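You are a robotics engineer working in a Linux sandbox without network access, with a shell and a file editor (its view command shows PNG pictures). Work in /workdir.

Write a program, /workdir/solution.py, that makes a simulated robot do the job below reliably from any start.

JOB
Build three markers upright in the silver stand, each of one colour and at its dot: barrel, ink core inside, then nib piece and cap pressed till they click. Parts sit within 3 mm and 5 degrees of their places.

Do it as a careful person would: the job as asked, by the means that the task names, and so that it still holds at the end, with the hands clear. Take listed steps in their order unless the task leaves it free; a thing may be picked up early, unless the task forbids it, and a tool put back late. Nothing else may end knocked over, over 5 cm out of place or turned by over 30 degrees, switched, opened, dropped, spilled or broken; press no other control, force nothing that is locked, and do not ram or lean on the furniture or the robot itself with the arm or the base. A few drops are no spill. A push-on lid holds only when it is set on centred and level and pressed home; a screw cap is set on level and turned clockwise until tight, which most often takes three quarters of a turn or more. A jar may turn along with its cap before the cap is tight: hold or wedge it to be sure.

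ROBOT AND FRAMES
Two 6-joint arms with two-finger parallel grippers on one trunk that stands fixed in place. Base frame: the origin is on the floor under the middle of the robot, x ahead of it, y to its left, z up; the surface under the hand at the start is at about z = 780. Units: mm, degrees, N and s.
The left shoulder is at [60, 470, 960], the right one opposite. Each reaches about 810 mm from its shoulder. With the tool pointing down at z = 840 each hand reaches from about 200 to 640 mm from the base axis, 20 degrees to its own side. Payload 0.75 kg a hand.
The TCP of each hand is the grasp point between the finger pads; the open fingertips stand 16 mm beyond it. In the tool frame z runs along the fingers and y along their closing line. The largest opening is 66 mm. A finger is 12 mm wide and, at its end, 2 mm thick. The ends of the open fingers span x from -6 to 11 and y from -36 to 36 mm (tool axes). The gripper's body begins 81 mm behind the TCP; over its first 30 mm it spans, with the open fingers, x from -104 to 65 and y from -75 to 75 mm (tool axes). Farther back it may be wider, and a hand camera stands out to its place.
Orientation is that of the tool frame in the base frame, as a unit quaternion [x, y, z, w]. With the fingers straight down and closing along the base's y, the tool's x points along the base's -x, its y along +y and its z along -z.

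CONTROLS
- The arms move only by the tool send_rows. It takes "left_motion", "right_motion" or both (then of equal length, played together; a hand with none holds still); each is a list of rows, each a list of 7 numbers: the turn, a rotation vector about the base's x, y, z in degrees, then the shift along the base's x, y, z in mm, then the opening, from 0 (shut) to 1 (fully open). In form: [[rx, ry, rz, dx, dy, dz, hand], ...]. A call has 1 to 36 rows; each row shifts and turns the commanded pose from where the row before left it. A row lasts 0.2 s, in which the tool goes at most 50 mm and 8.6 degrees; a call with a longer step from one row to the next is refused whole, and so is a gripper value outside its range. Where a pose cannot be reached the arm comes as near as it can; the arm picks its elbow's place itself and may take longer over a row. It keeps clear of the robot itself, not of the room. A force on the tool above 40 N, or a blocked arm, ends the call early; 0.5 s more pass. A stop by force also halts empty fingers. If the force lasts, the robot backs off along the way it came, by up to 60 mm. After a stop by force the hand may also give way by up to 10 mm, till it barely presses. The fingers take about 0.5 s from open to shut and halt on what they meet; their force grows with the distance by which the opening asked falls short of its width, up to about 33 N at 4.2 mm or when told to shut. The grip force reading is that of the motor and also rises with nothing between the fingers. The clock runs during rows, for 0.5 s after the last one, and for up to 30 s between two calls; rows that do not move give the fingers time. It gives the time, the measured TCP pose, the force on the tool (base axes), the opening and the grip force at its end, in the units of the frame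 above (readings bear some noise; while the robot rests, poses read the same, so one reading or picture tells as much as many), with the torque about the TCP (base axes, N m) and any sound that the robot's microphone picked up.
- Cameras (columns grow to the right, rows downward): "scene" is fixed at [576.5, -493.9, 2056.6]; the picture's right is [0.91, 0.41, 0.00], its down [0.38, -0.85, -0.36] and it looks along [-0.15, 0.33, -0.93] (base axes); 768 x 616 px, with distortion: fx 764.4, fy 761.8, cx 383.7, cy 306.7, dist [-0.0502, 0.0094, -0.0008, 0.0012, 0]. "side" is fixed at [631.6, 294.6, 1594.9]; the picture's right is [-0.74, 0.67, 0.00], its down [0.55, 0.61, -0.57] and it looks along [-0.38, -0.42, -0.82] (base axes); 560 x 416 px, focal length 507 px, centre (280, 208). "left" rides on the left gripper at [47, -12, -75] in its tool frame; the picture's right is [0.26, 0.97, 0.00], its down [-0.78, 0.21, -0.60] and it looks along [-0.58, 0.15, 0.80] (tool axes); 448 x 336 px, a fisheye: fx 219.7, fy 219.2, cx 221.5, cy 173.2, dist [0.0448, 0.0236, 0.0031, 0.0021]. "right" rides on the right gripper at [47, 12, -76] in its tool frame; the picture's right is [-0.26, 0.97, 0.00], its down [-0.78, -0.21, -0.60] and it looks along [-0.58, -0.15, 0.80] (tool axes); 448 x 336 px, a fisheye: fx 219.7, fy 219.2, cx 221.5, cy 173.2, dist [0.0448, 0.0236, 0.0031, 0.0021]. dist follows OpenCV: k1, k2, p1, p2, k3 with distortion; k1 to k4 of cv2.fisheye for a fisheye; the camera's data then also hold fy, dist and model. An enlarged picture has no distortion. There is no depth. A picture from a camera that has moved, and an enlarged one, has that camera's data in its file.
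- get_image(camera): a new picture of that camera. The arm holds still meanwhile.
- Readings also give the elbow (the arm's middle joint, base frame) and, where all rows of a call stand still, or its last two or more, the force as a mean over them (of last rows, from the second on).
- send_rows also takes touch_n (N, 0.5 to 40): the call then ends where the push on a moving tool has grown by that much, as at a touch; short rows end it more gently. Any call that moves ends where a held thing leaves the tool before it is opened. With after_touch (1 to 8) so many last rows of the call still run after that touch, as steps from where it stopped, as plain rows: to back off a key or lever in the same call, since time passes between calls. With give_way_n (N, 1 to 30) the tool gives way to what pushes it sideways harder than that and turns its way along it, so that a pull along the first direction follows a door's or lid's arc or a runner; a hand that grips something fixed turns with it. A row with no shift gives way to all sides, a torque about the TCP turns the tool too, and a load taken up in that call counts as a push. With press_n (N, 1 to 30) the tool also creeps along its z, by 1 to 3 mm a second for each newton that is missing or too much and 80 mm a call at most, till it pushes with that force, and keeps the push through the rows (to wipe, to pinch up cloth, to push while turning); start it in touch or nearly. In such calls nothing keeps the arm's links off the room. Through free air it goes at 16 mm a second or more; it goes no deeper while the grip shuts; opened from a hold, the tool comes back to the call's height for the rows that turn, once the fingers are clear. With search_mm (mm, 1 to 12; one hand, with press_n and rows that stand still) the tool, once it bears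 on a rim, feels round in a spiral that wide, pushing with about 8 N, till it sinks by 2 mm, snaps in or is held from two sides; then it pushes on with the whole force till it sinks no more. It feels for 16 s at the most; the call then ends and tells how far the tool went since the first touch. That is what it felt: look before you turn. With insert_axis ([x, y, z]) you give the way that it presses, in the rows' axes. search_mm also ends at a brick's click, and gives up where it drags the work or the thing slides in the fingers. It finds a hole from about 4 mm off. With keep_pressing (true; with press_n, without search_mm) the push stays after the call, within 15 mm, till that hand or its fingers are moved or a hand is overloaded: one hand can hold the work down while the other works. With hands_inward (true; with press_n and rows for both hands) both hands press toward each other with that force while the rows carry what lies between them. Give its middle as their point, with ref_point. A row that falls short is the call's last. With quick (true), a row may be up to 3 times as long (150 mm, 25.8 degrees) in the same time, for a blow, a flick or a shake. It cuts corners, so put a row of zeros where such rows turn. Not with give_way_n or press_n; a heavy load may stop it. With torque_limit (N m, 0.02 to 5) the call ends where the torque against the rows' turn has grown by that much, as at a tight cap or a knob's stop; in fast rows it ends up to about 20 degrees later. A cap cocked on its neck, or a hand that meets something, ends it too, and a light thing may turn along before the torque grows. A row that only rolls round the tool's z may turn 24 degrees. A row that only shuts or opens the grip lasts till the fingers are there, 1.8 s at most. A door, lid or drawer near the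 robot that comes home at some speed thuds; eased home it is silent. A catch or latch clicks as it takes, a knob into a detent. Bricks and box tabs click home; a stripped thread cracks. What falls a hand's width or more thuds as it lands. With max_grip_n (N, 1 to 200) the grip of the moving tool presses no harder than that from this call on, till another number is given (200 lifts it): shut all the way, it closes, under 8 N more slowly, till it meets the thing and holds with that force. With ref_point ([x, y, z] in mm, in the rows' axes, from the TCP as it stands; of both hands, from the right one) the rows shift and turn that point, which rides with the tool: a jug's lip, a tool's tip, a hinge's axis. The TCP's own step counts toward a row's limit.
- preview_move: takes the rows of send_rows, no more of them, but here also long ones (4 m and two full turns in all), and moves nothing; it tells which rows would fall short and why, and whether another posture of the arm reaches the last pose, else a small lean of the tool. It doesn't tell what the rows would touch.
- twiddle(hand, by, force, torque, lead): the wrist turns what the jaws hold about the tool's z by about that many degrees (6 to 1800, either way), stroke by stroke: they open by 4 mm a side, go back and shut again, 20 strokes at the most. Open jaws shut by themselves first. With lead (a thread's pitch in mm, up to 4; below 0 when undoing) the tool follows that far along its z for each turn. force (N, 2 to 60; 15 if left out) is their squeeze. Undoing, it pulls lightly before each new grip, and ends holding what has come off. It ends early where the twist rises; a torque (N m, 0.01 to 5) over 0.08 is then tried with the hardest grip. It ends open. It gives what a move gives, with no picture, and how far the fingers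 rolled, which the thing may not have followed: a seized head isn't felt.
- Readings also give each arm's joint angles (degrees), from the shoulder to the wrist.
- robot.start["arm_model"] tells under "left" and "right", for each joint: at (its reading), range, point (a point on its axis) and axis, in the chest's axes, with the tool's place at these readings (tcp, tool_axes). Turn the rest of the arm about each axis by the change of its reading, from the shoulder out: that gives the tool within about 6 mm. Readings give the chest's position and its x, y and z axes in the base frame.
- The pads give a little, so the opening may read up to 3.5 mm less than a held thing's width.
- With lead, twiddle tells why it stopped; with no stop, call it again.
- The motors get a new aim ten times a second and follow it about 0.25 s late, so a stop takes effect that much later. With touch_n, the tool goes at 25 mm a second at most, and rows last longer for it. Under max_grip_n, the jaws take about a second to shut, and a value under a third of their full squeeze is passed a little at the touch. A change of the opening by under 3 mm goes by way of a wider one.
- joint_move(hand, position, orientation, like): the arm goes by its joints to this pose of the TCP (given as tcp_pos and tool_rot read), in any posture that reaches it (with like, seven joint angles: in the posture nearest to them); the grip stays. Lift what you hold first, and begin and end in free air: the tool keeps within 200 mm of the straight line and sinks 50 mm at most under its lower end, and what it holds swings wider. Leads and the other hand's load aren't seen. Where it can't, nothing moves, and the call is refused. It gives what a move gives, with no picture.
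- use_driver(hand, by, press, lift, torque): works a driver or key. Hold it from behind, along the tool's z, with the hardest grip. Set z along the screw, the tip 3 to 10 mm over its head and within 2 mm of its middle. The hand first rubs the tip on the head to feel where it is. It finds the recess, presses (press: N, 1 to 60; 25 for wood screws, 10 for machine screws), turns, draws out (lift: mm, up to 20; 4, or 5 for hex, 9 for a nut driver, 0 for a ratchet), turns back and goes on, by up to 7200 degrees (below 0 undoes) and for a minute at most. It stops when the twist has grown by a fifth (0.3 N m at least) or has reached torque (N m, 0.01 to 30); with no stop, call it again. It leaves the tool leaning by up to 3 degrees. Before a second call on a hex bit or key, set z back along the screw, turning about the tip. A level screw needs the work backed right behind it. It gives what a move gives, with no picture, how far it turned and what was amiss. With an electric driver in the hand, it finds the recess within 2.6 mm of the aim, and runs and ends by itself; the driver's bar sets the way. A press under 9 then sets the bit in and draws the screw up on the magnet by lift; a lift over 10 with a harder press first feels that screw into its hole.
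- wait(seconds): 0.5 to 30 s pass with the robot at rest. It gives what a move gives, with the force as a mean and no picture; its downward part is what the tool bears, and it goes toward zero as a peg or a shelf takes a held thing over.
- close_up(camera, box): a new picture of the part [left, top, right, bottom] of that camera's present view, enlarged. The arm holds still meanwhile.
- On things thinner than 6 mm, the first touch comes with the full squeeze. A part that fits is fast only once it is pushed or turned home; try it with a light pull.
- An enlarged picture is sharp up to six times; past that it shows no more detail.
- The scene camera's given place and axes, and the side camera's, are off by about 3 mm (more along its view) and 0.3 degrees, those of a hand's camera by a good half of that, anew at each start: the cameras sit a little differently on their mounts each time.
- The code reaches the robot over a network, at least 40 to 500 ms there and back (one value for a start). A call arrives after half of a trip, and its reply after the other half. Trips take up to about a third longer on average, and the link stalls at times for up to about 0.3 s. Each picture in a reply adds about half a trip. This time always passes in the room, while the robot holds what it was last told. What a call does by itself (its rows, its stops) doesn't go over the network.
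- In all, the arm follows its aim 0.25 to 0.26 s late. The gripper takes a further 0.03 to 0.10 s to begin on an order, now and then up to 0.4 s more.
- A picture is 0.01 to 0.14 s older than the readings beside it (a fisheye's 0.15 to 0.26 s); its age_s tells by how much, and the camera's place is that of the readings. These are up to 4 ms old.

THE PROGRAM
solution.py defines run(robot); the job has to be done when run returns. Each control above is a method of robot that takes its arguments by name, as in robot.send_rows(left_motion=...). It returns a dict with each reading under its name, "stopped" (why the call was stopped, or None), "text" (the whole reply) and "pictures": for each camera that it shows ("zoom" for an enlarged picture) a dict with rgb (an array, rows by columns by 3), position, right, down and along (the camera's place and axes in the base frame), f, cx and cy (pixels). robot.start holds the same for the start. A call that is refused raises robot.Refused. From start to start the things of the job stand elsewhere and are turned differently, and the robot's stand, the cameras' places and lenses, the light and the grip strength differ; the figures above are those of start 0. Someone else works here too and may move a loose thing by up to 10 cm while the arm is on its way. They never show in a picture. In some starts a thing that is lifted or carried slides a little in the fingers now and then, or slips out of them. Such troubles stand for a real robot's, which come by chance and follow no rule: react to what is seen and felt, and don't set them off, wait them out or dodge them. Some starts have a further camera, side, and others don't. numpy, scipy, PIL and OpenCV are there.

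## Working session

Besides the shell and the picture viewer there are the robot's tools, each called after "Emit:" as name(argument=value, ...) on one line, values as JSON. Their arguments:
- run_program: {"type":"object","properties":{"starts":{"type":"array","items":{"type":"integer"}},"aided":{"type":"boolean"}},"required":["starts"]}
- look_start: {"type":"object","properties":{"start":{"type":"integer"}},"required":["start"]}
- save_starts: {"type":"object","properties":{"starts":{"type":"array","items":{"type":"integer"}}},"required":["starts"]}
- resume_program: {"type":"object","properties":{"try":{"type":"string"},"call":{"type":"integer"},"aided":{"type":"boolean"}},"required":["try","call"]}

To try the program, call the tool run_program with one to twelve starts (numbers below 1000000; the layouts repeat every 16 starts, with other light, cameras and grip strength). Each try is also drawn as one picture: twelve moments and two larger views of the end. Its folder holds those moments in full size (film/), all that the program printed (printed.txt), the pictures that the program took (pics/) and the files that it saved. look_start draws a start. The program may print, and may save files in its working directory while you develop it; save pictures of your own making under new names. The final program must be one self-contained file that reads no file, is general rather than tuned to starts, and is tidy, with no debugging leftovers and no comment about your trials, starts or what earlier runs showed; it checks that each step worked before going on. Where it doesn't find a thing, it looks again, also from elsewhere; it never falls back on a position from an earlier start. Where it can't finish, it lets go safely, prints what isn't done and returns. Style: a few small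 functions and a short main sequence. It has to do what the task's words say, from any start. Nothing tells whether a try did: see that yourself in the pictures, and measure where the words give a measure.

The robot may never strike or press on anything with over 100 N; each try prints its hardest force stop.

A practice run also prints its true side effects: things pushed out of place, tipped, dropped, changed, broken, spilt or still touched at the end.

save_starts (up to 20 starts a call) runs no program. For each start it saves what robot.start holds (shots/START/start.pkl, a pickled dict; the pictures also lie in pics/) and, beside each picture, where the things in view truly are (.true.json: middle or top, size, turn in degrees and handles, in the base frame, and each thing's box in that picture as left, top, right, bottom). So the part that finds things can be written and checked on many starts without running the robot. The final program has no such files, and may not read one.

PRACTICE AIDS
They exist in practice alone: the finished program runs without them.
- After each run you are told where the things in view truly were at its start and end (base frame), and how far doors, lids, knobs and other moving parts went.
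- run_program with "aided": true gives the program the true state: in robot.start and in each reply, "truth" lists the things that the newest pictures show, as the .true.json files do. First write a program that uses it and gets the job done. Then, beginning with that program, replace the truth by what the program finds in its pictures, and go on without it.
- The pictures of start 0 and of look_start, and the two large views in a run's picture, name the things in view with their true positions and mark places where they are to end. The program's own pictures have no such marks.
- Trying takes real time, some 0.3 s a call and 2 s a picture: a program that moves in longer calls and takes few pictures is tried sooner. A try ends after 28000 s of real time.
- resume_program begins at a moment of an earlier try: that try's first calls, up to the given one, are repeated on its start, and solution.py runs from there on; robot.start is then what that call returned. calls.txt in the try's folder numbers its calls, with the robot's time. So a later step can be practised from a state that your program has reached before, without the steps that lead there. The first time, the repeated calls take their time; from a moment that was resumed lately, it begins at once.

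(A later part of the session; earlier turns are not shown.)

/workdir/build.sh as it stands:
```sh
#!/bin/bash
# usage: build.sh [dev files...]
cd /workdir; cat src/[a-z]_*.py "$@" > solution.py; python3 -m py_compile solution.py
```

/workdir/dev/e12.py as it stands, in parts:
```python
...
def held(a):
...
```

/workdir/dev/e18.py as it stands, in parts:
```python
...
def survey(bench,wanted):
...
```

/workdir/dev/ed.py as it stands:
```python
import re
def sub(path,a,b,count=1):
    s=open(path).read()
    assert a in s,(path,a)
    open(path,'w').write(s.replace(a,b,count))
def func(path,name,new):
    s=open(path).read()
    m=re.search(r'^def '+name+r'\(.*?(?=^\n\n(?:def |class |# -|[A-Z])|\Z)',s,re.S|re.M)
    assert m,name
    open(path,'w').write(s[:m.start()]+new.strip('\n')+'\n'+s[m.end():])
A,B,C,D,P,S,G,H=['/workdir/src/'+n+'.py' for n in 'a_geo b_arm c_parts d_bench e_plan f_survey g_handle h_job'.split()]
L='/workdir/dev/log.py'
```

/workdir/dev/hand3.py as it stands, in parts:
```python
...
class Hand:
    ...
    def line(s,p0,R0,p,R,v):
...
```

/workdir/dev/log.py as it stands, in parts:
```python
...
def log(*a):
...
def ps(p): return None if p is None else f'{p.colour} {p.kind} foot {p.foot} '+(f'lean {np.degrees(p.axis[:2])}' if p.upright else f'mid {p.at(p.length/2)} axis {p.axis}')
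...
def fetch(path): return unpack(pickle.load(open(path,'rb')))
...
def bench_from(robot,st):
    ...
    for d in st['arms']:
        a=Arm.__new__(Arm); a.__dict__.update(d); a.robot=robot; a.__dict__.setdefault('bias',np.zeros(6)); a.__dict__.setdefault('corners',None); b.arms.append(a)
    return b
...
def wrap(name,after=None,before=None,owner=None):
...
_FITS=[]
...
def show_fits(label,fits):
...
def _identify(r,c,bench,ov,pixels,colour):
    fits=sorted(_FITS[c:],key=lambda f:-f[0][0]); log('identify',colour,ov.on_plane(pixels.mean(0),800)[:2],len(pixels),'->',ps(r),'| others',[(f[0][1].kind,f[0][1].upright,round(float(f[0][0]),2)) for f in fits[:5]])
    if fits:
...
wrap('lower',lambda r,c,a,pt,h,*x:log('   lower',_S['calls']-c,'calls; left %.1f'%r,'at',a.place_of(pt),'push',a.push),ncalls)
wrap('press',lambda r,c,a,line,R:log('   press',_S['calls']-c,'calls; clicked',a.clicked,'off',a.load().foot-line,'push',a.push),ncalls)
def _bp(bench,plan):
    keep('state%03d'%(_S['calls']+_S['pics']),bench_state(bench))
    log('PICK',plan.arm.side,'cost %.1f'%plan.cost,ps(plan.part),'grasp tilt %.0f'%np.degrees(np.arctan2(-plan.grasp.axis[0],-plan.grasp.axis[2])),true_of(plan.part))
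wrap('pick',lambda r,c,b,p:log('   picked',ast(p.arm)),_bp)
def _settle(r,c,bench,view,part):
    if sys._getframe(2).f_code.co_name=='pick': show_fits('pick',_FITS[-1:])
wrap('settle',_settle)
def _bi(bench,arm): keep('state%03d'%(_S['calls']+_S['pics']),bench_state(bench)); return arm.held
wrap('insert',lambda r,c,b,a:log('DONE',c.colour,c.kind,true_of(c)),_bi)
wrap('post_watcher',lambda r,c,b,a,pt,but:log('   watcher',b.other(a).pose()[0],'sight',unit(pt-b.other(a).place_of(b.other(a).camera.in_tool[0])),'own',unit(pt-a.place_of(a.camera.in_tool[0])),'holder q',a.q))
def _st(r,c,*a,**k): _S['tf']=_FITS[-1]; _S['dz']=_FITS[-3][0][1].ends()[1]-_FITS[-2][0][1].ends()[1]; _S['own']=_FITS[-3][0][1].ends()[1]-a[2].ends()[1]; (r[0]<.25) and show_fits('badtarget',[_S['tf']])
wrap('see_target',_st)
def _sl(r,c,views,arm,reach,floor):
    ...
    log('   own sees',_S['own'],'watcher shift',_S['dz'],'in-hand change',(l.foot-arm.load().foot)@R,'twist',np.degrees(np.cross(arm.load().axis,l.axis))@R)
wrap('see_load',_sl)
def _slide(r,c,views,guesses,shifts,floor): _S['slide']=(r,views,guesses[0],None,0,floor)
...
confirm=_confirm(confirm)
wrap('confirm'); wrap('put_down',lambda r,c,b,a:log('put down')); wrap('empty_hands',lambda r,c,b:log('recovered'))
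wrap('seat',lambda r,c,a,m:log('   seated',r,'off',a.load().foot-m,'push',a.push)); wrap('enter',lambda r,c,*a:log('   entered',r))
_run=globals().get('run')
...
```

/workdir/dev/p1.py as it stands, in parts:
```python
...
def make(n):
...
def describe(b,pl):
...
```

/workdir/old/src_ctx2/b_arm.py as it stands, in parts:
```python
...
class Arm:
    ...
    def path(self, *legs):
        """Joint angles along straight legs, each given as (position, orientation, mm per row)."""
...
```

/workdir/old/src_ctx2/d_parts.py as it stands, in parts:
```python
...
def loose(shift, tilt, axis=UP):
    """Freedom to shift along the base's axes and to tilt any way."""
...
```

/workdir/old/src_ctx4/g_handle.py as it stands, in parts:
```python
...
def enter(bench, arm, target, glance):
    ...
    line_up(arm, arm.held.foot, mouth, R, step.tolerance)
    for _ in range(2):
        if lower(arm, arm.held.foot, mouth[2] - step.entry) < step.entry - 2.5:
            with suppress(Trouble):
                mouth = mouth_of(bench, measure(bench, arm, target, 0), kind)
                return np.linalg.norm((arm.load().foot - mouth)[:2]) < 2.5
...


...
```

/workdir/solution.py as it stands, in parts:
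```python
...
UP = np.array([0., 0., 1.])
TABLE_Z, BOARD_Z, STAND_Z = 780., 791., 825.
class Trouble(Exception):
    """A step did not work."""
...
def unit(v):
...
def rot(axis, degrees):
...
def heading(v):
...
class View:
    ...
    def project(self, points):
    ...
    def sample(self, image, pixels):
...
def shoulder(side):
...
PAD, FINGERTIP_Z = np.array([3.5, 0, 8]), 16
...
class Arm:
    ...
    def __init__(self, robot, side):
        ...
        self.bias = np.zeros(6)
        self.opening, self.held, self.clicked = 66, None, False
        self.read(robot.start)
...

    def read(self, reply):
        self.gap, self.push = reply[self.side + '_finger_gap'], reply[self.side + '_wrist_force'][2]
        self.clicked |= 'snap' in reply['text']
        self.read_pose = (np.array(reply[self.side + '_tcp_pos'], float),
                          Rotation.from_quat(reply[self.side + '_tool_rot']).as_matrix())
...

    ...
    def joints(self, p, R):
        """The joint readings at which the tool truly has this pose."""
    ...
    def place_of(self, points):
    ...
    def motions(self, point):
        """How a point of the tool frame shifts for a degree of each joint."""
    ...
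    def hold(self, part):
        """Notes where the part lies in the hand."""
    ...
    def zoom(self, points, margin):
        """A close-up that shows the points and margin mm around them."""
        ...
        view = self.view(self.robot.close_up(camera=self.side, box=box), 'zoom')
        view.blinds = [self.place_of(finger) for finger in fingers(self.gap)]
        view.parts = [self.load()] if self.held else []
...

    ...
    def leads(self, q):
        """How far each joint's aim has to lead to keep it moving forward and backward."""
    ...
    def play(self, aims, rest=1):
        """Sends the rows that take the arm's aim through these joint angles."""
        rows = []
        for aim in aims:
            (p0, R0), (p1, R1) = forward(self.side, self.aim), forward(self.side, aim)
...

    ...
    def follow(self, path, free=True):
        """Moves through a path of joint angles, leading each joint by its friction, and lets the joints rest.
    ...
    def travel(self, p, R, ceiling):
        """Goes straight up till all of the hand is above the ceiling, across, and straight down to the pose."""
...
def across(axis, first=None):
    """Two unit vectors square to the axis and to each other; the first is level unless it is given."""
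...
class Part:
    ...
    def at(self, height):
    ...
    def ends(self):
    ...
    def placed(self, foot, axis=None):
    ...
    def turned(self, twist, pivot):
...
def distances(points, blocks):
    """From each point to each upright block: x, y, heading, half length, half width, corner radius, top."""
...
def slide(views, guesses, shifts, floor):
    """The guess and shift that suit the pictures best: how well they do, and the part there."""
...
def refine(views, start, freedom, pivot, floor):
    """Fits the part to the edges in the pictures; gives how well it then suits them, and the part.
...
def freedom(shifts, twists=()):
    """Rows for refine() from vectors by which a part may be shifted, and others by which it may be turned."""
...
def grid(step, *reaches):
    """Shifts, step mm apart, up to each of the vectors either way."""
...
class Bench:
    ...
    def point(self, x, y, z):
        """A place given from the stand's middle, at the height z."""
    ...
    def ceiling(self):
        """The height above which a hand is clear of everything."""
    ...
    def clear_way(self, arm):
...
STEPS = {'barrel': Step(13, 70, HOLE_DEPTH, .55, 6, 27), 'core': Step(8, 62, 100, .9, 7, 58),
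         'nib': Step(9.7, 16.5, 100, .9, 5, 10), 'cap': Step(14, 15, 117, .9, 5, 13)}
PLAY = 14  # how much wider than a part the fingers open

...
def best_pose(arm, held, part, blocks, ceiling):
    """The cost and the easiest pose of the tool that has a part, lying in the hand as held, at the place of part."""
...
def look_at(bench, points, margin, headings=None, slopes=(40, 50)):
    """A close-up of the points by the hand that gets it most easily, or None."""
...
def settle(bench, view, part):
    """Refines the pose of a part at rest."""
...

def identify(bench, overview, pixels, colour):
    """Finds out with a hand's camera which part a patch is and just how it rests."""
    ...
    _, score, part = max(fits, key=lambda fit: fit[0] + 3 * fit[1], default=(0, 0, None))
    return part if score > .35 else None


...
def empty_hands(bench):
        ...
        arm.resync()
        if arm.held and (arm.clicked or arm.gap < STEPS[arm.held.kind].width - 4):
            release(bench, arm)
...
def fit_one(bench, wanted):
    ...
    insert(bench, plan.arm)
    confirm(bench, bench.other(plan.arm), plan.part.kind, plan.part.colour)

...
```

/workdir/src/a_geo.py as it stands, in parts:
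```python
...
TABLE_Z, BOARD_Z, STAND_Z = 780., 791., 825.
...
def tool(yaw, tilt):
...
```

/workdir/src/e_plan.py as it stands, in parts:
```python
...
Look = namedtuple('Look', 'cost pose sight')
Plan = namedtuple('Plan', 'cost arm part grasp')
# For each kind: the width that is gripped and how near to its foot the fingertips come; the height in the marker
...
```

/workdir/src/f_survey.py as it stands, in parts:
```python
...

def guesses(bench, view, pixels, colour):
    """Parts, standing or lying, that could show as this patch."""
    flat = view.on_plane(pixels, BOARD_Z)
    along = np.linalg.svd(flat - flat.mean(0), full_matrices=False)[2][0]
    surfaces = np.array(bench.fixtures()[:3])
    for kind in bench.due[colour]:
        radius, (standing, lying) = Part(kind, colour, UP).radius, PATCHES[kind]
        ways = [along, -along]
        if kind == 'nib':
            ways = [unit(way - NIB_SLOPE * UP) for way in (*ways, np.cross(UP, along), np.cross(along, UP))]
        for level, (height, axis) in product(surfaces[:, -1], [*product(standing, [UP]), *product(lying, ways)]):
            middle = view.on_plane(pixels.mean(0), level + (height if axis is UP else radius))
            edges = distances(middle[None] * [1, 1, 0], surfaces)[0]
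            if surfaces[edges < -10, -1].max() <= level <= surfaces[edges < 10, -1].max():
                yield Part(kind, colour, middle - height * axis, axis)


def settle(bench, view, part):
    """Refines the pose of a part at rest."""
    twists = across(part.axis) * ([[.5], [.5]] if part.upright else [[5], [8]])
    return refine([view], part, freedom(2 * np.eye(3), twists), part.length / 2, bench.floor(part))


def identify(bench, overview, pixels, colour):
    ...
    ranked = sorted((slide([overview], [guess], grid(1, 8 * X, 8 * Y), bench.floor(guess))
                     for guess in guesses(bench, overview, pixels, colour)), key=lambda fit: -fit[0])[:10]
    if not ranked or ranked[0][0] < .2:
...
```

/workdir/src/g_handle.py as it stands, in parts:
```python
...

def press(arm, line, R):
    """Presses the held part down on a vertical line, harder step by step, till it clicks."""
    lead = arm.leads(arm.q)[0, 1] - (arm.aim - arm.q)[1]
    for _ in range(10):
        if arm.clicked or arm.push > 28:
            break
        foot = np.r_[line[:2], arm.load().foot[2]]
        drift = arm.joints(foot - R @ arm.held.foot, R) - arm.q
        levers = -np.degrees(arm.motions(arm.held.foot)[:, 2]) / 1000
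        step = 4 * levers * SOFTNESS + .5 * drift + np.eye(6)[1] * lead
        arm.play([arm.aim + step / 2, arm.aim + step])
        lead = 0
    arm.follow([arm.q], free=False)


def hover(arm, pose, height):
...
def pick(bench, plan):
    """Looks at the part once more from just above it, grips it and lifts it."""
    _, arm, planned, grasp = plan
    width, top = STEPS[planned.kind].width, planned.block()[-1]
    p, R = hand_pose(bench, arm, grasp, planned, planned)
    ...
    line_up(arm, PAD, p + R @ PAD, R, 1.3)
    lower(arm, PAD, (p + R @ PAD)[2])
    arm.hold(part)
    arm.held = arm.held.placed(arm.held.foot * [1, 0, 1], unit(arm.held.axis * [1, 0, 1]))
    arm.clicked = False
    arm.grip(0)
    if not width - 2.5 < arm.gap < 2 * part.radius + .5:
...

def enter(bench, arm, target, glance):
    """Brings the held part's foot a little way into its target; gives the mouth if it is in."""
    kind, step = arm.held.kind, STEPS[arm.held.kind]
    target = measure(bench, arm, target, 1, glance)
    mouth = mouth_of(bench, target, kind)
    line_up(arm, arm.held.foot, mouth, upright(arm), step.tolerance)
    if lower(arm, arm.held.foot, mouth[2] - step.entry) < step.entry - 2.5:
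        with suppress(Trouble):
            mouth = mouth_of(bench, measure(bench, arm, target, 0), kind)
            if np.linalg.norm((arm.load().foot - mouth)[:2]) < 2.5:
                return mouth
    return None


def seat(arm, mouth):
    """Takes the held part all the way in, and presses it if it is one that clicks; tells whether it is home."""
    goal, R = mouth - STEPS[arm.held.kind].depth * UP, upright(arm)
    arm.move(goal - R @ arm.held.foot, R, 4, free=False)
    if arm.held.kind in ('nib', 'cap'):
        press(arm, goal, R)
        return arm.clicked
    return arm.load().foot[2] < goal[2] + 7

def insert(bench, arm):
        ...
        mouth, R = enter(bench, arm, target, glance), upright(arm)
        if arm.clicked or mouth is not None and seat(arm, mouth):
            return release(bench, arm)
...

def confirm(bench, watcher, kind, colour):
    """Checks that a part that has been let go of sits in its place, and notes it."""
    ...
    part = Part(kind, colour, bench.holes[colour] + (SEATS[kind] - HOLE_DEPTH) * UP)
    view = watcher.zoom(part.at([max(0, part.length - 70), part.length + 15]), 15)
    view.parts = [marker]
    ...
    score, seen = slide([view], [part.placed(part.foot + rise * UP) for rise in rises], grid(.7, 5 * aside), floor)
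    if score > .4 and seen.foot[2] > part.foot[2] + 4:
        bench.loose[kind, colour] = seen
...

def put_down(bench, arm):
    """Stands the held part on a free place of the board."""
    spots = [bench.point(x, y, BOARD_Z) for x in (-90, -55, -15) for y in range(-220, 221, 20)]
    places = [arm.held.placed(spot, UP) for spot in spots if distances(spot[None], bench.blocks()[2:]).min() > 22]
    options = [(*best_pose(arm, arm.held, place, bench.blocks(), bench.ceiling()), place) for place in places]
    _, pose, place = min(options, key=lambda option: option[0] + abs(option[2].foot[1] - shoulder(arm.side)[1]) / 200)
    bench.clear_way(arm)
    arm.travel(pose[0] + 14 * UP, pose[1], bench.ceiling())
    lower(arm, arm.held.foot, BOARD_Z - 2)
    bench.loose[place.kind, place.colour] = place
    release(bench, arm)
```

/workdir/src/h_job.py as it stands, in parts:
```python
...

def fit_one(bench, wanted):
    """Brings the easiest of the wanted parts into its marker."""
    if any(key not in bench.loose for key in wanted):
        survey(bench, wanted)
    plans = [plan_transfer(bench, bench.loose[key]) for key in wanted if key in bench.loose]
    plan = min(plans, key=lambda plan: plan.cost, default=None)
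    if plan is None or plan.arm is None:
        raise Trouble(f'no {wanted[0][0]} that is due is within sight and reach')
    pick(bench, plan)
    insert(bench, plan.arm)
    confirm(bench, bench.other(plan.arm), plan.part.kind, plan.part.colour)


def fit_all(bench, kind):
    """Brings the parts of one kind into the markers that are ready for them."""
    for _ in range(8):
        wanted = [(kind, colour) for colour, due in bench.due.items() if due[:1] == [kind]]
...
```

View /workdir/view/a.png

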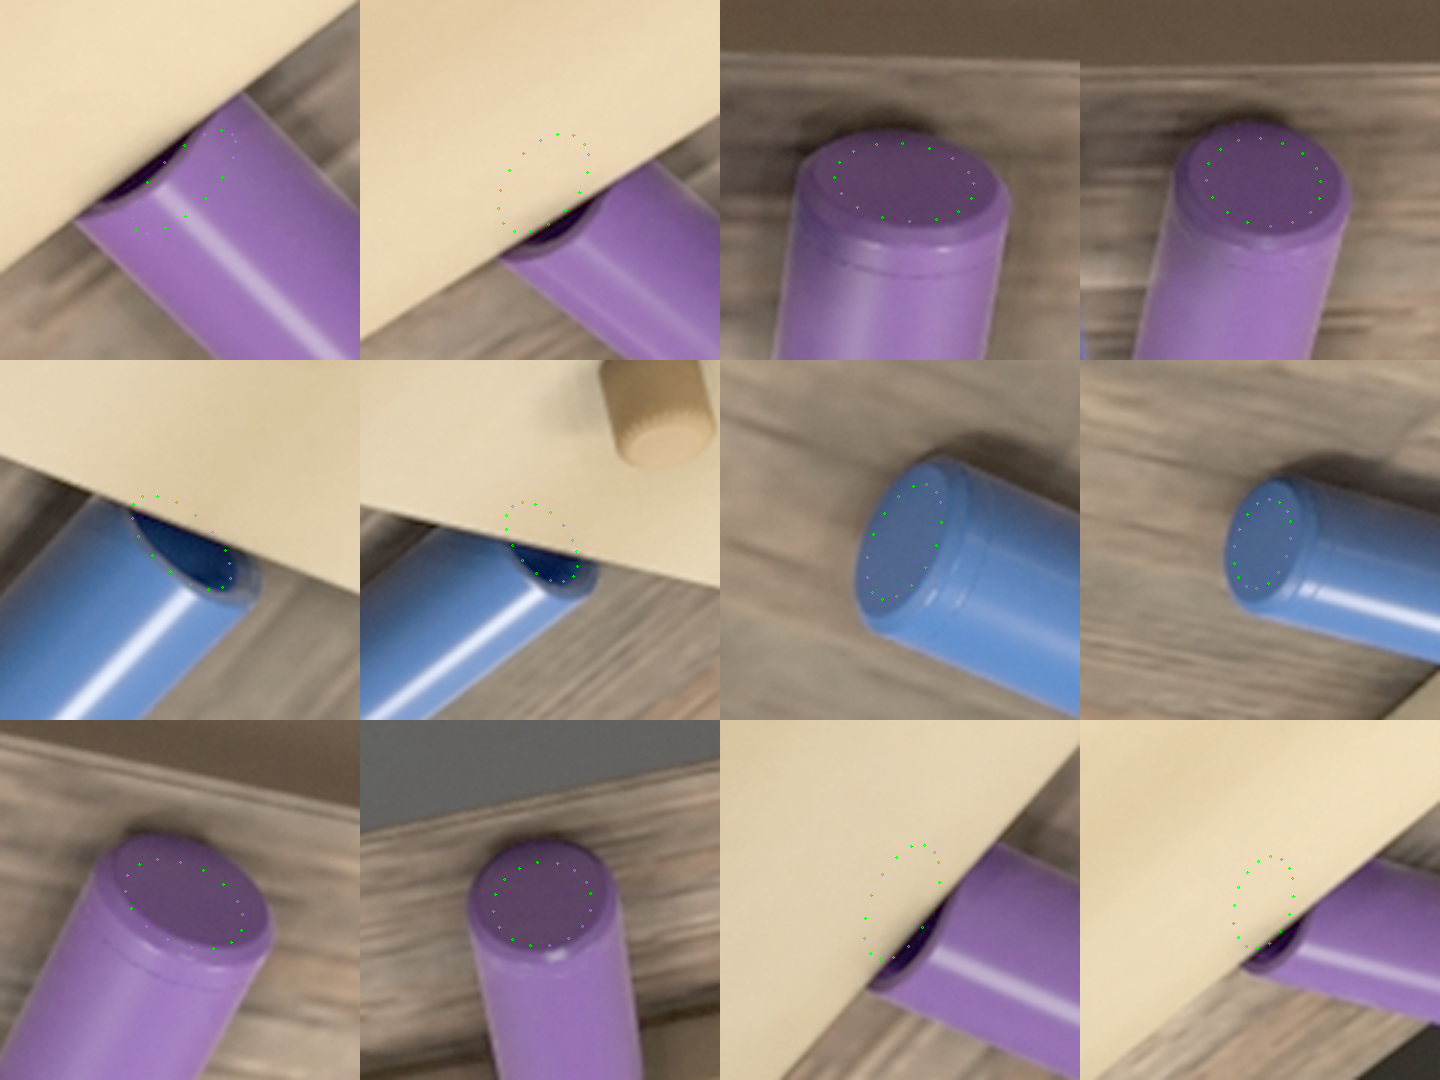

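```bash
cd /workdir; python3 - <<'E'
exec(open('dev/ed.py').read())
sub(B,"self.opening, self.held, self.clicked = 66, None, False","self.opening, self.held, self.clicks, self.drift = 66, None, 0, 0")
sub(B,"        self.clicked |= 'snap' in reply['text']\n","        self.clicks += reply['text'].count('snap') - reply['text'].count('pop')\n")
sub(B,"        view.blinds = [self","        view.place = view.place + self.drift\n        view.blinds = [self")
sub(B,"        rows = []\n        for aim in aims:","        rows, self.drift = [], 0\n        for aim in aims:")
func(G,'press','''
def press(arm, line, R):
    """Presses the held part down on a vertical line, harder step by step, till it clicks; then eases off."""
    lead = arm.leads(arm.q)[0, 1] - (arm.aim - arm.q)[1]
    for _ in range(10):
        if arm.clicks > 0 or arm.push > 28:
            break
        foot = np.r_[line[:2], arm.load().foot[2]]
        astray = arm.joints(foot - R @ arm.held.foot, R) - arm.q
        levers = -np.degrees(arm.motions(arm.held.foot)[:, 2]) / 1000
        step = 4 * levers * SOFTNESS + .5 * astray + np.eye(6)[1] * lead
        arm.play([arm.aim + step / 2, arm.aim + step])
        lead = 0
    arm.follow([arm.q], free=False)
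''')
sub(G,'''    lower(arm, PAD, (p + R @ PAD)[2])
''','''    for _ in range(3):
        if lower(arm, PAD, (p + R @ PAD)[2]) < 1.2:
            break
''')
sub(G,"    arm.clicked = False\n","    arm.clicks = 0\n")
func(G,'see_target','''
def close_ups(bench, arm, target):
    """Pictures of the held part's foot and the target's top, by the hand's own camera and by the other one's."""
    load = arm.load()
    points = np.vstack([load.at([0, min(load.length, 55)]), target.at([max(target.length - 30, 27), target.length])])
    own, side = (a.zoom(points, 14) for a in (arm, bench.other(arm)))
    side.blinds, side.parts = side.blinds + own.blinds, own.parts
    return own, side


def see_target(own, side, target, watcher):
    """Fits the marker, or its dot, in both pictures, and shifts the watcher's so that they agree."""
    top, (floor, twists) = target.length, (0, []) if target.kind == 'dot' else (STAND_Z + 1, [2 * X, 2 * Y])
    fits = [target]
    for view, ways in ((own, np.eye(3)), (side, across(unit(target.at(top) - side.place)))):
        _, guess = slide([view], fits[-1:], grid(.7, *9 * ways[:2]), floor)
        fits.append(refine([view], guess, freedom([*3 * ways[:2], (view is own) * 1.5 * UP], twists), top, floor)[1])
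    shift = fits[1].at(top) - fits[2].at(top)
    side.place, watcher.drift = side.place + shift, watcher.drift + shift
    score, target = refine([own, side], fits[1], freedom(np.eye(3), twists), top, floor)
    if score < .25:
        raise Trouble(f'the {target.colour} marker is not where it should be')
    return target
''')
func(G,'see_load','''
def see_load(views, arm, target, reach):
    """Fits the held part, which may have slid or swivelled between the pads as far as reach says, in the pictures."""
    load, closing = arm.load(), arm.pose()[1][:, 1]
    pivot, sideways = (arm.place_of(PAD) - load.foot) @ load.axis, np.cross(closing, load.axis)
    floor = target.ends()[1, 2] + .5 if load.radius <= target.radius else 0
    for view in views:
        view.parts = [target]
    swivels = [load.turned(twist, pivot) for twist in grid(3, 12 * reach * closing)]
    _, load = slide(views, swivels, grid(1, *reach * np.array([8 * load.axis, 6 * sideways, 2 * closing])), floor)
    return refine(views, load, freedom([2 * load.axis, 2 * sideways, closing], [3 * closing, sideways]), pivot, floor)
''')
s=open(G).read(); s=re.sub(r'def measure\(.*?\n\n\n','',s,1,re.S); open(G,'w').write(s)
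func(G,'enter','''
def enter(bench, arm, target, glance):
    """Brings the held part's foot a little way into its target; gives the mouth if it is in."""
    step, (own, side) = STEPS[arm.held.kind], close_ups(bench, arm, target)
    target = see_target(glance or own, side, target, bench.other(arm))
    score, load = see_load([own, side], arm, target, 1)
    if score < .25:
        raise Trouble(f'the {load} is not where it should be in the hand')
    arm.hold(load)
    mouth = mouth_of(bench, target, load.kind)
    line_up(arm, arm.held.foot, mouth, upright(arm), step.tolerance)
    if lower(arm, arm.held.foot, mouth[2] - step.entry) < step.entry - 2.5:
        score, load = see_load(close_ups(bench, arm, target), arm, target, .25)
        if score > .25 and np.linalg.norm((load.foot - mouth)[:2]) < 3:
            return mouth
    return None
''')
sub(G,'''        press(arm, goal, R)
        return arm.clicked
''','''        for _ in range(2):
            press(arm, goal, R)
        return arm.clicks > 0
''')
sub(G,'''    for _ in range(10):
        if arm.clicks > 0 or arm.push > 28:
            break
''','''    for _ in range(10):
''')
sub(G,'''        lead = 0
    arm.follow''','''        lead = 0
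        if arm.clicks > 0 or arm.push > 28:
            break
    arm.follow''')
sub(G,'''        for _ in range(2):
            press(arm, goal, R)
''','''        for _ in range(2):
            if arm.clicks < 1:
                press(arm, goal, R)
''')
sub(G,"if arm.clicked or mouth is not None and seat(arm, mouth):","if arm.clicks > 0 or mouth is not None and seat(arm, mouth):")
sub(G,"def confirm(bench, watcher, kind, colour):","def confirm(bench, arm, kind, colour):")
sub(G,"view = watcher.zoom(part.at","view = bench.other(arm).zoom(part.at")
sub(G,"    if score > .4 and seen.foot[2] > part.foot[2] + 4:","    if score > .4 and (seen.foot[2] > part.foot[2] + 6 or kind in CLICKING and arm.clicks < 1):")
sub(G,"    if arm.held.kind in ('nib', 'cap'):","    if arm.held.kind in CLICKING:")
sub(P,"PLAY = 14","CLICKING = ('nib', 'cap')\nPLAY = 14")
sub(H,"confirm(bench, bench.other(plan.arm), ","confirm(bench, plan.arm, ")
sub(H,"(arm.clicked or","(arm.clicks > 0 or")
func(G,'put_down','''
def put_down(bench, arm):
    """Sets the held part down on a free place of the board, standing or else lying."""
    part, blocks = arm.held, bench.blocks()
    spots = [bench.point(x, y, BOARD_Z) for x in (-85, -50, -15) for y in range(-210, 211, 20)]
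    spots = [spot for spot in spots if distances(spot[None], blocks[2:]).min() > 22]
    spots.sort(key=lambda spot: abs(spot[1] - shoulder(arm.side)[1]))
    lying = [part.placed(spot + part.radius * UP - part.length / 2 * axis, axis)
             for spot in spots for axis in (rot('z', yaw)[0] for yaw in range(0, 360, 30))]
    lying = [place for place in lying if distances(place.at(np.arange(0, part.length, 5)), blocks[2:]).min() > 12]
    for place in [part.placed(spot, UP) for spot in spots] + lying:
        cost, pose = best_pose(arm, part, place, blocks, bench.ceiling())
        if cost < 25:
            bench.clear_way(arm)
            arm.travel(pose[0] + 14 * UP, pose[1], bench.ceiling())
            for _ in range(2):
                lower(arm, part.foot, place.foot[2] - 3)
            arm.follow([arm.q], free=False)
            return release(bench, arm)
    raise Trouble(f'there is no place to set the {part} down')
''')
sub(S,'''def identify(''','''def find_opening(bench, cap):
    """The lying cap with its foot at its open end; its closed end is flat, and so evenly shaded."""
    ways = sorted([cap, cap.placed(cap.at(cap.length), -cap.axis)],
                  key=lambda way: -distances(way.at([-5]), bench.blocks()[1:]).min())
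    for way, other in (ways, ways[::-1]):
        if view := look_at(bench, way.ends(), 8, [*heading(way.axis) + np.arange(-45, 46, 15)], (45, 55)):
            _, seen = settle(bench, view, slide([view], [way], grid(1, 6 * X, 6 * Y), 0)[1])
            disc = grid(.5, *5.5 * across(seen.axis))
            disc = seen.foot + disc[np.linalg.norm(disc, axis=1) < 5.6]
            dark, bright = np.percentile(view.sample(view.rgb.max(2), view.project(disc)), [10, 90])
            return way if bright > 1.6 * dark else other
    return cap


def identify(''')
sub(S,"    return part if score > .35 else None\n","""    if score < .35:
        return None
    return find_opening(bench, part) if part.kind == 'cap' and not part.upright else part
""")
s=open(L).read()
s=s.replace("a.clicked","a.clicks").replace("a.__dict__.setdefault('corners',None);","a.__dict__.setdefault('corners',None); a.__dict__.setdefault('drift',0); a.__dict__.setdefault('clicks',0);")
a=s.index("def _st("); b=s.index("wrap('see_load'")
s=s[:a]+'''def _st(f):
    def g(own,side,target,w):
        try: return f(own,side,target,w)
        except Trouble as e: log('TROUBLE',e); show_fits('badtarget',[_FITS[-1]]); raise
        finally: _S['tf']=_FITS[-1]; _S['dz']=w.drift; _S['own']=_FITS[-3][0][1].ends()[1]-target.ends()[1]
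    return g
see_target=_st(see_target)
def _sl(r,c,views,arm,target,reach):
    show_fits('m%d'%reach,[_S['tf'],_FITS[-1]] if reach==1 else _FITS[-1:]); p,R=arm.pose(); l=r[1]
    log(*(('   own sees',_S['own'],'watcher shift',_S['dz']) if reach==1 else ('   check',)),'score %.2f'%r[0],'in-hand change',(l.foot-arm.load().foot)@R,'twist',np.degrees(np.cross(arm.load().axis,l.axis))@R)
'''+s[b:]
s=s.replace("def _settle(r,c,bench,view,part):\n","""def _settle(r,c,bench,view,part):
    if sys._getframe(2).f_code.co_name=='find_opening':
        show_fits('end',_FITS[-1:]); d=grid(.5,*5.5*across(r[1].axis)); d=r[1].foot+d[np.linalg.norm(d,axis=1)<5.6]; log('   end shades',np.percentile(view.sample(view.rgb.max(2),view.project(d)),[10,50,90]))
""")
s=s.replace("fits=sorted(_FITS[c:],key=lambda f:-f[0][0]);","fits=sorted(_FITS[c:],key=lambda f:-f[0][0]);")
s=s.replace("wrap('seat',","""def _play(r,c,a,*x,**k):
    f=sys._getframe(2); names=[f.f_code.co_name,f.f_back.f_code.co_name]
    if 'press' in names or 'seat' in names or 'seat'==f.f_back.f_back.f_code.co_name: log('      step',a.load().foot,'lean',np.degrees(a.load().axis[:2]),'force',np.array(_S['reply'][a.side+'_wrist_force']),'aim-q',a.aim-a.q)
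wrap('play',_play,owner=Arm)
wrap('seat',""")
open(L,'w').write(s)
E
./build.sh dev/log.py; sed -n '/^def press/,/^def hover/p;/^def seat/,/^def put_down/p' src/g_handle.py; cat > dev/t5.py <<'E'
import glob,os,sys
os.chdir('/tmp')
exec(open('/workdir/solution.py').read())
for f in sorted(glob.glob('/workdir/runs/0*/end0*.pkl')):
    view,p=fetch(f)
    if (p.foot-view.place)@p.axis<0: p=p.placed(p.ends()[1],-p.axis)
    _,p=slide([view],[p],grid(1,6*X,6*Y),0)
    s,seen=refine([view],p,freedom(2*np.eye(3),across(p.axis)*[[5],[8]]),17,0)
    disc = grid(.5, *5.5 * across(seen.axis))
    disc = seen.foot + disc[np.linalg.norm(disc, axis=1) < 5.6]
    dark, bright = np.percentile(view.sample(view.rgb.max(2), view.project(disc)), [10, 90]); print(f[-25:],round(bright/dark,2))
E
python3 dev/t5.py
```

```text
def press(arm, line, R):
    """Presses the held part down on a vertical line, harder step by step, till it clicks; then eases off."""
    lead = arm.leads(arm.q)[0, 1] - (arm.aim - arm.q)[1]
    for _ in range(10):
        foot = np.r_[line[:2], arm.load().foot[2]]
        astray = arm.joints(foot - R @ arm.held.foot, R) - arm.q
        levers = -np.degrees(arm.motions(arm.held.foot)[:, 2]) / 1000
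        step = 4 * levers * SOFTNESS + .5 * astray + np.eye(6)[1] * lead
        arm.play([arm.aim + step / 2, arm.aim + step])
        lead = 0
        if arm.clicks > 0 or arm.push > 28:
            break
    arm.follow([arm.q], free=False)


def hover(arm, pose, height):
def seat(arm, mouth):
    """Takes the held part all the way in, and presses it if it is one that clicks; tells whether it is home."""
    goal, R = mouth - STEPS[arm.held.kind].depth * UP, upright(arm)
    arm.move(goal - R @ arm.held.foot, R, 4, free=False)
    if arm.held.kind in CLICKING:
        for _ in range(2):
            if arm.clicks < 1:
                press(arm, goal, R)
        return arm.clicks > 0
    return arm.load().foot[2] < goal[2] + 7


def insert(bench, arm):
    """Puts the held part in its place and lets go."""
    part, target = arm.held, bench.markers[arm.held.colour]
    _, R = hand_pose(bench, arm, part, goal_of(bench, part), target)
    for attempt in range(6):
        glance = approach(bench, arm, target, R)
        if attempt == 0:
            post_watcher(bench, arm, mouth_of(bench, target, part.kind), target)
        mouth, R = enter(bench, arm, target, glance), upright(arm)
        if arm.clicks > 0 or mouth is not None and seat(arm, mouth):
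            return release(bench, arm)
        arm.rise(target.ends()[1, 2] + 10 - arm.load().foot[2], 4)
    raise Trouble(f'the {part} does not go in')


def confirm(bench, arm, kind, colour):
    """Checks that a part that has been let go of sits in its place, and notes it."""
    marker = bench.markers[colour]
    part = Part(kind, colour, bench.holes[colour] + (SEATS[kind] - HOLE_DEPTH) * UP)
    view = bench.other(arm).zoom(part.at([max(0, part.length - 70), part.length + 15]), 15)
    view.parts = [marker]
    aside = unit(np.cross(UP, part.foot - view.place))
    floor = marker.ends()[1, 2] + 1 if part.radius <= marker.radius else 0
    rises = np.arange(16, 50, 2) if kind == 'core' else np.arange(-3, 25)
    score, seen = slide([view], [part.placed(part.foot + rise * UP) for rise in rises], grid(.7, 5 * aside), floor)
    if score > .4 and (seen.foot[2] > part.foot[2] + 6 or kind in CLICKING and arm.clicks < 1):
        bench.loose[kind, colour] = seen
        raise Trouble(f'the {part} stands proud')
    if score <= .4 and kind != 'core':
        raise Trouble(f'the {part} is not in its place')
    bench.markers[colour] = part if kind == 'barrel' else marker if kind == 'core' else marker.fitted_with(kind)
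    bench.due[colour].remove(kind)


def put_down(bench, arm):
uns/025_start3/end014.pkl 2.3
uns/025_start3/end015.pkl 1.55
uns/025_start3/end016.pkl 1.43
uns/025_start3/end017.pkl 1.3
ns/034_start11/end014.pkl 6.35
ns/034_start11/end015.pkl 7.07
ns/034_start11/end016.pkl 1.27
ns/034_start11/end017.pkl 1.14
ns/034_start11/end018.pkl 1.82
ns/034_start11/end019.pkl 1.22
ns/034_start11/end020.pkl 7.59
ns/034_start11/end021.pkl 5.54<stdin>:63: DeprecationWarning: 'count' is passed as positional argument
```

```bash
cd /workdir; python3 - <<'E'
exec(open('dev/ed.py').read())
sub(S,'''            disc = grid(.5, *5.5 * across(seen.axis))
            disc = seen.foot + disc[np.linalg.norm(disc, axis=1) < 5.6]
            dark, bright = np.percentile(view.sample(view.rgb.max(2), view.project(disc)), [10, 90])
            return way if bright > 1.6 * dark else other
''','''            end, side = (view.sample(view.rgb.max(2), view.project(points))
                         for points in (seen.foot + grid(.5, *3.3 * across(seen.axis)), seen.at(np.arange(14, 30))))
            dark, bright = np.percentile(end, [8, 92])
            return way if bright > 1.4 * dark or dark < .24 * np.median(side) else other
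''')
sub(S,"its closed end is flat, and so evenly shaded.","its closed end is evenly shaded and less dark.")
sub(L,"d=grid(.5,*5.5*across(r[1].axis)); d=r[1].foot+d[np.linalg.norm(d,axis=1)<5.6]; log('   end shades',np.percentile(view.sample(view.rgb.max(2),view.project(d)),[10,50,90]))","d=r[1].foot+grid(.5,*3.3*across(r[1].axis)); log('   end shades',np.percentile(view.sample(view.rgb.max(2),view.project(d)),[8,50,92]),np.median(view.sample(view.rgb.max(2),view.project(r[1].at(np.arange(14,30))))))")
E
./build.sh dev/log.py; python3 - <<'E'
import glob,os,sys
os.chdir('/tmp')
exec(open('/workdir/solution.py').read())
for f in sorted(glob.glob('/workdir/runs/0*/end0*.pkl')):
    view,p=fetch(f)
    if (p.foot-view.place)@p.axis<0: p=p.placed(p.ends()[1],-p.axis)
    _,p=slide([view],[p],grid(1,6*X,6*Y),0)
    s,seen=refine([view],p,freedom(2*np.eye(3),across(p.axis)*[[5],[8]]),17,0)
    end, side = (view.sample(view.rgb.max(2), view.project(points)) for points in (seen.foot + grid(.5, *3.3 * across(seen.axis)), seen.at(np.arange(14, 30))))
    dark, bright = np.percentile(end, [8, 92]); print(f[-25:],round(bright/dark,2),round(dark/np.median(side),2))
E
```

```text
uns/025_start3/end014.pkl 1.72 0.71
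uns/025_start3/end015.pkl 1.16 1.47
uns/025_start3/end016.pkl 1.07 0.37
uns/025_start3/end017.pkl 1.09 0.4
ns/034_start11/end014.pkl 7.43 0.17
ns/034_start11/end015.pkl 7.25 0.21
ns/034_start11/end016.pkl 1.09 0.58
ns/034_start11/end017.pkl 1.07 0.71
ns/034_start11/end018.pkl 1.08 0.39
ns/034_start11/end019.pkl 1.08 0.37
ns/034_start11/end020.pkl 12.69 0.13
ns/034_start11/end021.pkl 2.41 0.8
```

```bash
cd /workdir; cat dev/p1.py; cat dev/m2.py | head -30
```

```text
import sys,time; sys.path.insert(0,'/workdir'); sys.path.insert(0,'/workdir/dev')
from solution import *
from m2 import tru,NAMES
class R0:
    def __init__(s,n): s.start=pickle.load(open(f'shots/{n}/start.pkl','rb'))
def true_part(t,k,c):
    L=SHAPES[k][-1][2]; tilt=t['tilt']
    ax=UP if tilt<10 else rot('z',t['yaw'])@rot('x',tilt)@UP
    return Part(k,c,np.array(t['centre'])-L/2*ax,ax)
def make(n):
    b=Bench(R0(n)); T={}
    for m in (n,n+16,n+1600,n+160000):
        if os.path.exists(f'shots/{m}'):
            for f in os.listdir(f'shots/{m}/pics'):
                if f.endswith('true.json'):
                    import json; t=json.load(open(f'shots/{m}/pics/'+f)); T.update({x['name']:x for x in (t if isinstance(t,list) else t['things'])})
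    b.origin=np.r_[T['marker stand']['centre'][:2],825.]; b.axes=np.eye(3)
    b.holes={c:b.origin+[8,y,0] for c,y in zip(COLOURS,(55,0,-55))}
    for k in SHAPES:
        for c in COLOURS:
            t=T.get(c+' '+NAMES[k])
            if t: b.loose[k,c]=true_part(t,k,c)
    return b
def describe(b,pl):
    if pl.arm is None: return f'{pl.part.colour} {pl.part.kind} NO PLAN'
    g=pl.grasp; tilt=np.degrees(np.arctan2(-g.axis[0],-g.axis[2]))
    c1,p1=best_pose(pl.arm,g,pl.part,b.blocks(but=pl.part),b.ceiling()); c2,p2=best_pose(pl.arm,g,goal_of(b,pl.part),b.blocks(but=b.markers.get(pl.part.colour)),b.ceiling())
    q1,q2=inverse(pl.arm.side,*p1),inverse(pl.arm.side,*p2)
    return f"{pl.part.colour[:3]} {pl.part.kind[:3]}{'' if pl.part.upright else '*'} {pl.arm.side[0]} t{tilt:.0f} c{pl.cost:.0f} e{q1[2]:.0f}/{q2[2]:.0f} p{q1[4]:.0f}/{q2[4]:.0f} r{q1[3]:.0f}/{q2[3]:.0f}"
if __name__=='__main__':
  for n in range(16):
    b=make(n); t0=time.time(); out=[]
    for k in SHAPES:
        while (ps_:=[plan_transfer(b,p) for (kk,c),p in b.loose.items() if kk==k]):
            pl=min(ps_,key=lambda p:p.cost); c=pl.part.colour
            if pl.cost>6 or not pl.part.upright: out.append(describe(b,pl))
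            del b.loose[k,c]
            b.markers[c]=(b.markers.get(c) or Part('barrel',c,b.holes[c]-28*UP)).fitted_with(k)
    print(n,b.origin[:2],f'{time.time()-t0:.0f}s',' | '.join(out),flush=True)
import sys; sys.path.insert(0,'/workdir')
from solution import *
import json
def tru(n):
    t=json.load(open(f'shots/{n}/pics/000_scene.true.json')); t=t if isinstance(t,list) else t['things']
    return {x['name']:x for x in t}
NAMES={'barrel':'marker barrel','core':'ink core','nib':'nib piece','cap':'marker cap'}
if __name__=='__main__':
  rows=[]
  for n in (0,1,2,3,4,5,6,7,8,9,10,11,12,15):
    m,C=loadview(f'pics/mos{n}.pkl'); T=tru(n); off=C-np.r_[T['marker stand']['centre'][:2],825]; row=[]
    for k in ('nib','cap'):
      for c in COLOURS:
        t=T.get(c+' '+NAMES[k])
        if t is None: row.append(np.zeros((100,200,3),np.uint8)); continue
        u=np.int32(m.project(np.array(t['centre'])+off)); L=likeness(m,c)
        a=m.rgb[u[1]-50:u[1]+50,u[0]-50:u[0]+50]; b=np.uint8(255*L[u[1]-50:u[1]+50,u[0]-50:u[0]+50]*[1,1,0])
        row.append(np.hstack([a,b]))
    rows.append(np.hstack(row))
  savepic('view/a',np.vstack(rows))
```

```bash
cd /workdir; sed -i 's/    return Part(k,c,np.array(t\[.centre.\])-L\/2\*ax,ax)/    if k=="cap" and tilt>80 and FLIP: ax=-ax\n    return Part(k,c,np.array(t["centre"])-L\/2*ax,ax)/; s/^class R0:/FLIP=len(sys.argv)>1\nclass R0:/' dev/p1.py; python3 dev/p1.py 2>&1 | cut -c1-420; python3 - <<'E'
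import sys; sys.path.insert(0,'/workdir/dev'); sys.argv=sys.argv[:1]
from p1 import *
for n in (0,3,11,12,15):
    b=make(n)
    for p in b.loose.values():
        if not p.upright: print(n,ps(p),'rel',p.at(p.length/2)-b.origin)
E
```

```text
0 [ 465. -150.] 3s red nib* l t75 c17 e107/64 p25/44 r23/-95
1 [ 465. -150.] 3s 
2 [ 415. -100.] 2s 
3 [465.   0.] 3s red nib* l t75 c14 e87/68 p73/79 r-13/-79 | pur cap* r t83 c14 e103/76 p54/66 r5/-97
4 [465. -50.] 3s 
5 [415.   0.] 2s 
6 [415. -50.] 3s 
7 [415.  50.] 2s 
8 [515.  50.] 4s red cor r t60 c7 e75/53 p66/18 r-68/34
9 [365.   0.] 2s 
10 [365. -50.] 3s 
11 [ 415. -150.] 2s blu cap* r t60 c11 e131/70 p45/105 r45/48 | pur cap* r t75 c14 e145/92 p22/86 r-31/-74
12 [515. -50.] 4s blu bar l t68 c9 e66/54 p60/26 r79/-83 | blu cap* r t-82 c16 e123/76 p32/77 r2/-90
13 [ 415. -150.] 2s 
14 [465.   0.] 3s 
15 [ 465. -100.] 3s red nib NO PLAN
0 red nib foot [436.88 132.98 788.57] mid [428. 149. 786.] axis [-0.48  0.87 -0.14] rel [-37. 299. -39.]
3 red nib foot [427.83 322.9  788.25] mid [435. 306. 786.] axis [ 0.39 -0.91 -0.12] rel [-30. 306. -39.]
3 purple cap foot [ 314.51 -179.31  786.69] mid [ 332. -179.  787.] axis [1.   0.02 0.02] rel [-133. -179.  -38.]
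11 purple cap foot [ 299.5 -296.   787. ] mid [ 282. -296.  787.] axis [-1. -0.  0.] rel [-133. -146.  -38.]
11 blue cap foot [ 367.53 -402.57  787.  ] mid [ 366. -420.  787.] axis [-0.09 -1.    0.  ] rel [ -49. -270.  -38.]
12 blue cap foot [ 401.51 -298.21  787.  ] mid [ 387. -308.  787.] axis [-0.83 -0.56  0.  ] rel [-128. -258.  -38.]
15 red nib foot [402.08 170.32 784.28] mid [417. 161. 790.] axis [ 0.81 -0.5   0.31] rel [-48. 261. -35.]
```

```bash
cd /workdir; python3 - <<'E'
exec(open('dev/ed.py').read())
sub(P,"Plan = namedtuple('Plan', 'cost arm part grasp')","Plan = namedtuple('Plan', 'cost arm part grasp direct')")
func(P,'grasps','''
def grasps(part, grips):
    """Ways in which the part may lie in the hand, each with a cost; the fingertips come down to one of the grips."""
    for grip, tilt, depth in product(grips, np.arange(-105, 106, 7.5), (8,) if part.upright else (8, 10.5, 13)):
        axis = tool(0, tilt)[2]
        height = grip + max(0, (depth - FINGERTIP_Z) * axis[2]) + 6 * abs(axis[0])
        cost = (tilt / 60) ** 2 + (max(0, abs(tilt) - 55) / 20) ** 2 + 4 * (tilt < 0) + depth - 8
        yield cost, part.placed([PAD[0], 0, depth] - height * axis, axis)
''')
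func(P,'plan_transfer','''
def plan_transfer(bench, part, direct=True):
    """The best arm and grasp for taking the part to its marker or, if not direct, just for moving it."""
    best = Plan(np.inf, None, part, None, direct)
    legs = [(part, bench.blocks(but=part))] + direct * [(goal_of(bench, part), bench.blocks(bench.markers[part.colour]))]
    grips = [STEPS[part.kind].grip] if direct or part.upright else np.linspace(0, part.length - 18, 5)
    for (cost, grasp), arm in product(sorted(grasps(part, grips), key=lambda g: g[0]), bench.arms):
        for where, blocks in legs:
            if cost < best.cost:
                cost += best_pose(arm, grasp, where, blocks, bench.ceiling())[0]
        if cost < best.cost:
            best = Plan(cost, arm, part, grasp, direct)
    return best


def plan_next(bench, parts):
    """The plan for the easiest of the parts; one that can't go straight to its marker is moved to a better place."""
    for direct, limit in ((True, 35), (False, np.inf)):
        plan = min((plan_transfer(bench, part, direct) for part in parts), key=lambda plan: plan.cost)
        if plan.cost < limit:
            return plan
    raise Trouble(f'the {parts[0]} is out of reach')


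def free_place(bench, arm):
    """A place on the board for the held part, standing or lying, from which it is easy to take; with the hand's pose."""
    part, blocks, options = arm.held, bench.blocks(), []
    spots = [bench.point(x, y, BOARD_Z) for x in (-88, -55, -15) for y in range(-210, 211, 15)]
    rooms = distances(np.array(spots), blocks[2:]).min(1)
    costs = np.maximum(45 - rooms, 0) + np.abs(np.linalg.norm(spots - shoulder(arm.side), axis=1) - 500) / 10
    for spot in np.array(spots)[np.argsort(costs)[:4]]:
        for axis in [UP] + [rot('z', yaw)[0] for yaw in range(0, 360, 45)]:
            place = part.placed(spot if axis is UP else spot + part.radius * UP - part.length / 2 * axis, axis)
            cost, pose = best_pose(arm, part, place, blocks, bench.ceiling())
            if cost < 35 and distances(place.at(np.arange(0, part.length, 5)), blocks[2:]).min() > 12:
                options.append((cost + min(plan_transfer(bench, place).cost, 60), place, pose))
    if not options:
        raise Trouble(f'there is no place to set the {part} down')
    return min(options, key=lambda option: option[0])[1:]
''')
func(G,'put_down','''
def put_down(bench, arm):
    """Sets the held part down on a free place of the board."""
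    place, (p, R) = free_place(bench, arm)
    bench.clear_way(arm)
    arm.travel(p + 14 * UP, R, bench.ceiling())
    for _ in range(2):
        lower(arm, arm.held.foot, place.foot[2] - 3)
    arm.follow([arm.q], free=False)
    release(bench, arm)
''')
sub(G,"    _, arm, planned, grasp = plan\n","    arm, planned, grasp = plan.arm, plan.part, plan.grasp\n")
func(H,'fit_one','''
def fit_one(bench, wanted):
    """Brings the easiest of the wanted parts into its marker, or at least to a better place."""
    if any(key not in bench.loose for key in wanted):
        survey(bench, wanted)
    parts = [bench.loose[key] for key in wanted if key in bench.loose]
    if not parts:
        raise Trouble(f'no {wanted[0][0]} that is due is to be seen')
    plan = plan_next(bench, parts)
    pick(bench, plan)
    if plan.direct:
        insert(bench, plan.arm)
        confirm(bench, plan.arm, plan.part.kind, plan.part.colour)
    else:
        put_down(bench, plan.arm)
''')
func(S,'guesses','''
def guesses(bench, view, pixels, colour):
    """Parts that could show as this patch: standing, lying, or leaning on the board's edge."""
    flat = view.on_plane(pixels, BOARD_Z)
    along = np.linalg.svd(flat - flat.mean(0), full_matrices=False)[2][0]
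    surfaces = np.array(bench.fixtures()[:3])
    for kind in bench.due[colour]:
        part, (standing, lying) = Part(kind, colour, UP), PATCHES[kind]
        ways = [along, -along] + (kind == 'nib') * [np.cross(UP, along), np.cross(along, UP)]
        rests = [(height, height, UP) for height in standing] + [
            (height, part.radius, unit(way - (kind == 'nib') * NIB_SLOPE * UP)) for height in lying for way in ways]
        for level, (height, rise, axis) in product(surfaces[:, -1], rests):
            middle = view.on_plane(pixels.mean(0), level + rise)
            edges = distances(middle[None] * [1, 1, 0], surfaces)[0]
            if surfaces[edges < -10, -1].max() <= level <= surfaces[edges < 10, -1].max():
                yield part.placed(middle - height * axis, axis)
        for height, way in product(lying, ways):
            middle = view.on_plane(pixels.mean(0), TABLE_Z + part.radius + 3)
            foot, top = distances(part.placed(middle - height * way, way).ends() * [1, 1, 0], surfaces[1:2])[:, 0]
            if min(foot, top) < 4 < max(foot, top):
                axis = unit(way + np.sign(foot - top) * (BOARD_Z - TABLE_Z) / part.length * UP)
                yield part.placed(middle - height * axis, axis)
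''')
sub(S,"key=lambda fit: -fit[0])[:10]","key=lambda fit: -fit[0])[:12]")
sub(L,"'cost %.1f'%plan.cost,","'cost %.1f'%plan.cost,'' if plan.direct else 'MOVE ONLY',")
E
./build.sh dev/log.py; cat > dev/p2.py <<'E'
import sys; sys.path.insert(0,'/workdir/dev')
from p1 import *
b=make(15)
for c in COLOURS: b.markers[c]=Part('barrel',c,b.holes[c]-28*UP)
for k in list(b.loose):
    if k!=('nib','red') and k[0]!='cap': del b.loose[k]
t=time.time(); pl=plan_next(b,[b.loose['nib','red']]); print(pl.cost,pl.direct,pl.arm.side,pl.grasp.foot,pl.grasp.axis,time.time()-t)
print(inverse(pl.arm.side,*best_pose(pl.arm,pl.grasp,pl.part,b.blocks(pl.part),b.ceiling())[1]))
pl.arm.held=pl.grasp; del b.loose['nib','red']
t=time.time(); place,pose=free_place(b,pl.arm); print(ps(place),inverse(pl.arm.side,*pose),time.time()-t); b.loose['nib','red']=place
print(describe(b,plan_transfer(b,place)))
E
sed -i "s/^    for k in SHAPES:\n        for c in COLOURS:/&/; s/    b.holes={c:b.origin+\[8,y,0\] for c,y in zip(COLOURS,(55,0,-55))}/&\n    b.markers={c:Part('dot',c,b.holes[c]+[-24,0,-28],UP,DOT) for c in COLOURS}/; s/b.markers\[c\]=(b.markers.get(c) or Part('barrel',c,b.holes\[c\]-28\*UP)).fitted_with(k)/b.markers[c]=Part('barrel',c,b.holes[c]-28*UP) if k in('barrel','core') else b.markers[c].fitted_with(k)/" dev/p1.py; python3 dev/p2.py
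```

```text
Traceback (most recent call last):
  File "/workdir/dev/p2.py", line 7, in <module>
    t=time.time(); pl=plan_next(b,[b.loose['nib','red']]); print(pl.cost,pl.direct,pl.arm.side,pl.grasp.foot,pl.grasp.axis,time.time()-t)
                      ~~~~~~~~~^^^^^^^^^^^^^^^^^^^^^^^^^^
  File "/workdir/solution.py", line 871, in plan_next
    raise Trouble(f'the {parts[0]} is out of reach')
solution.Trouble: the red nib is out of reach
```

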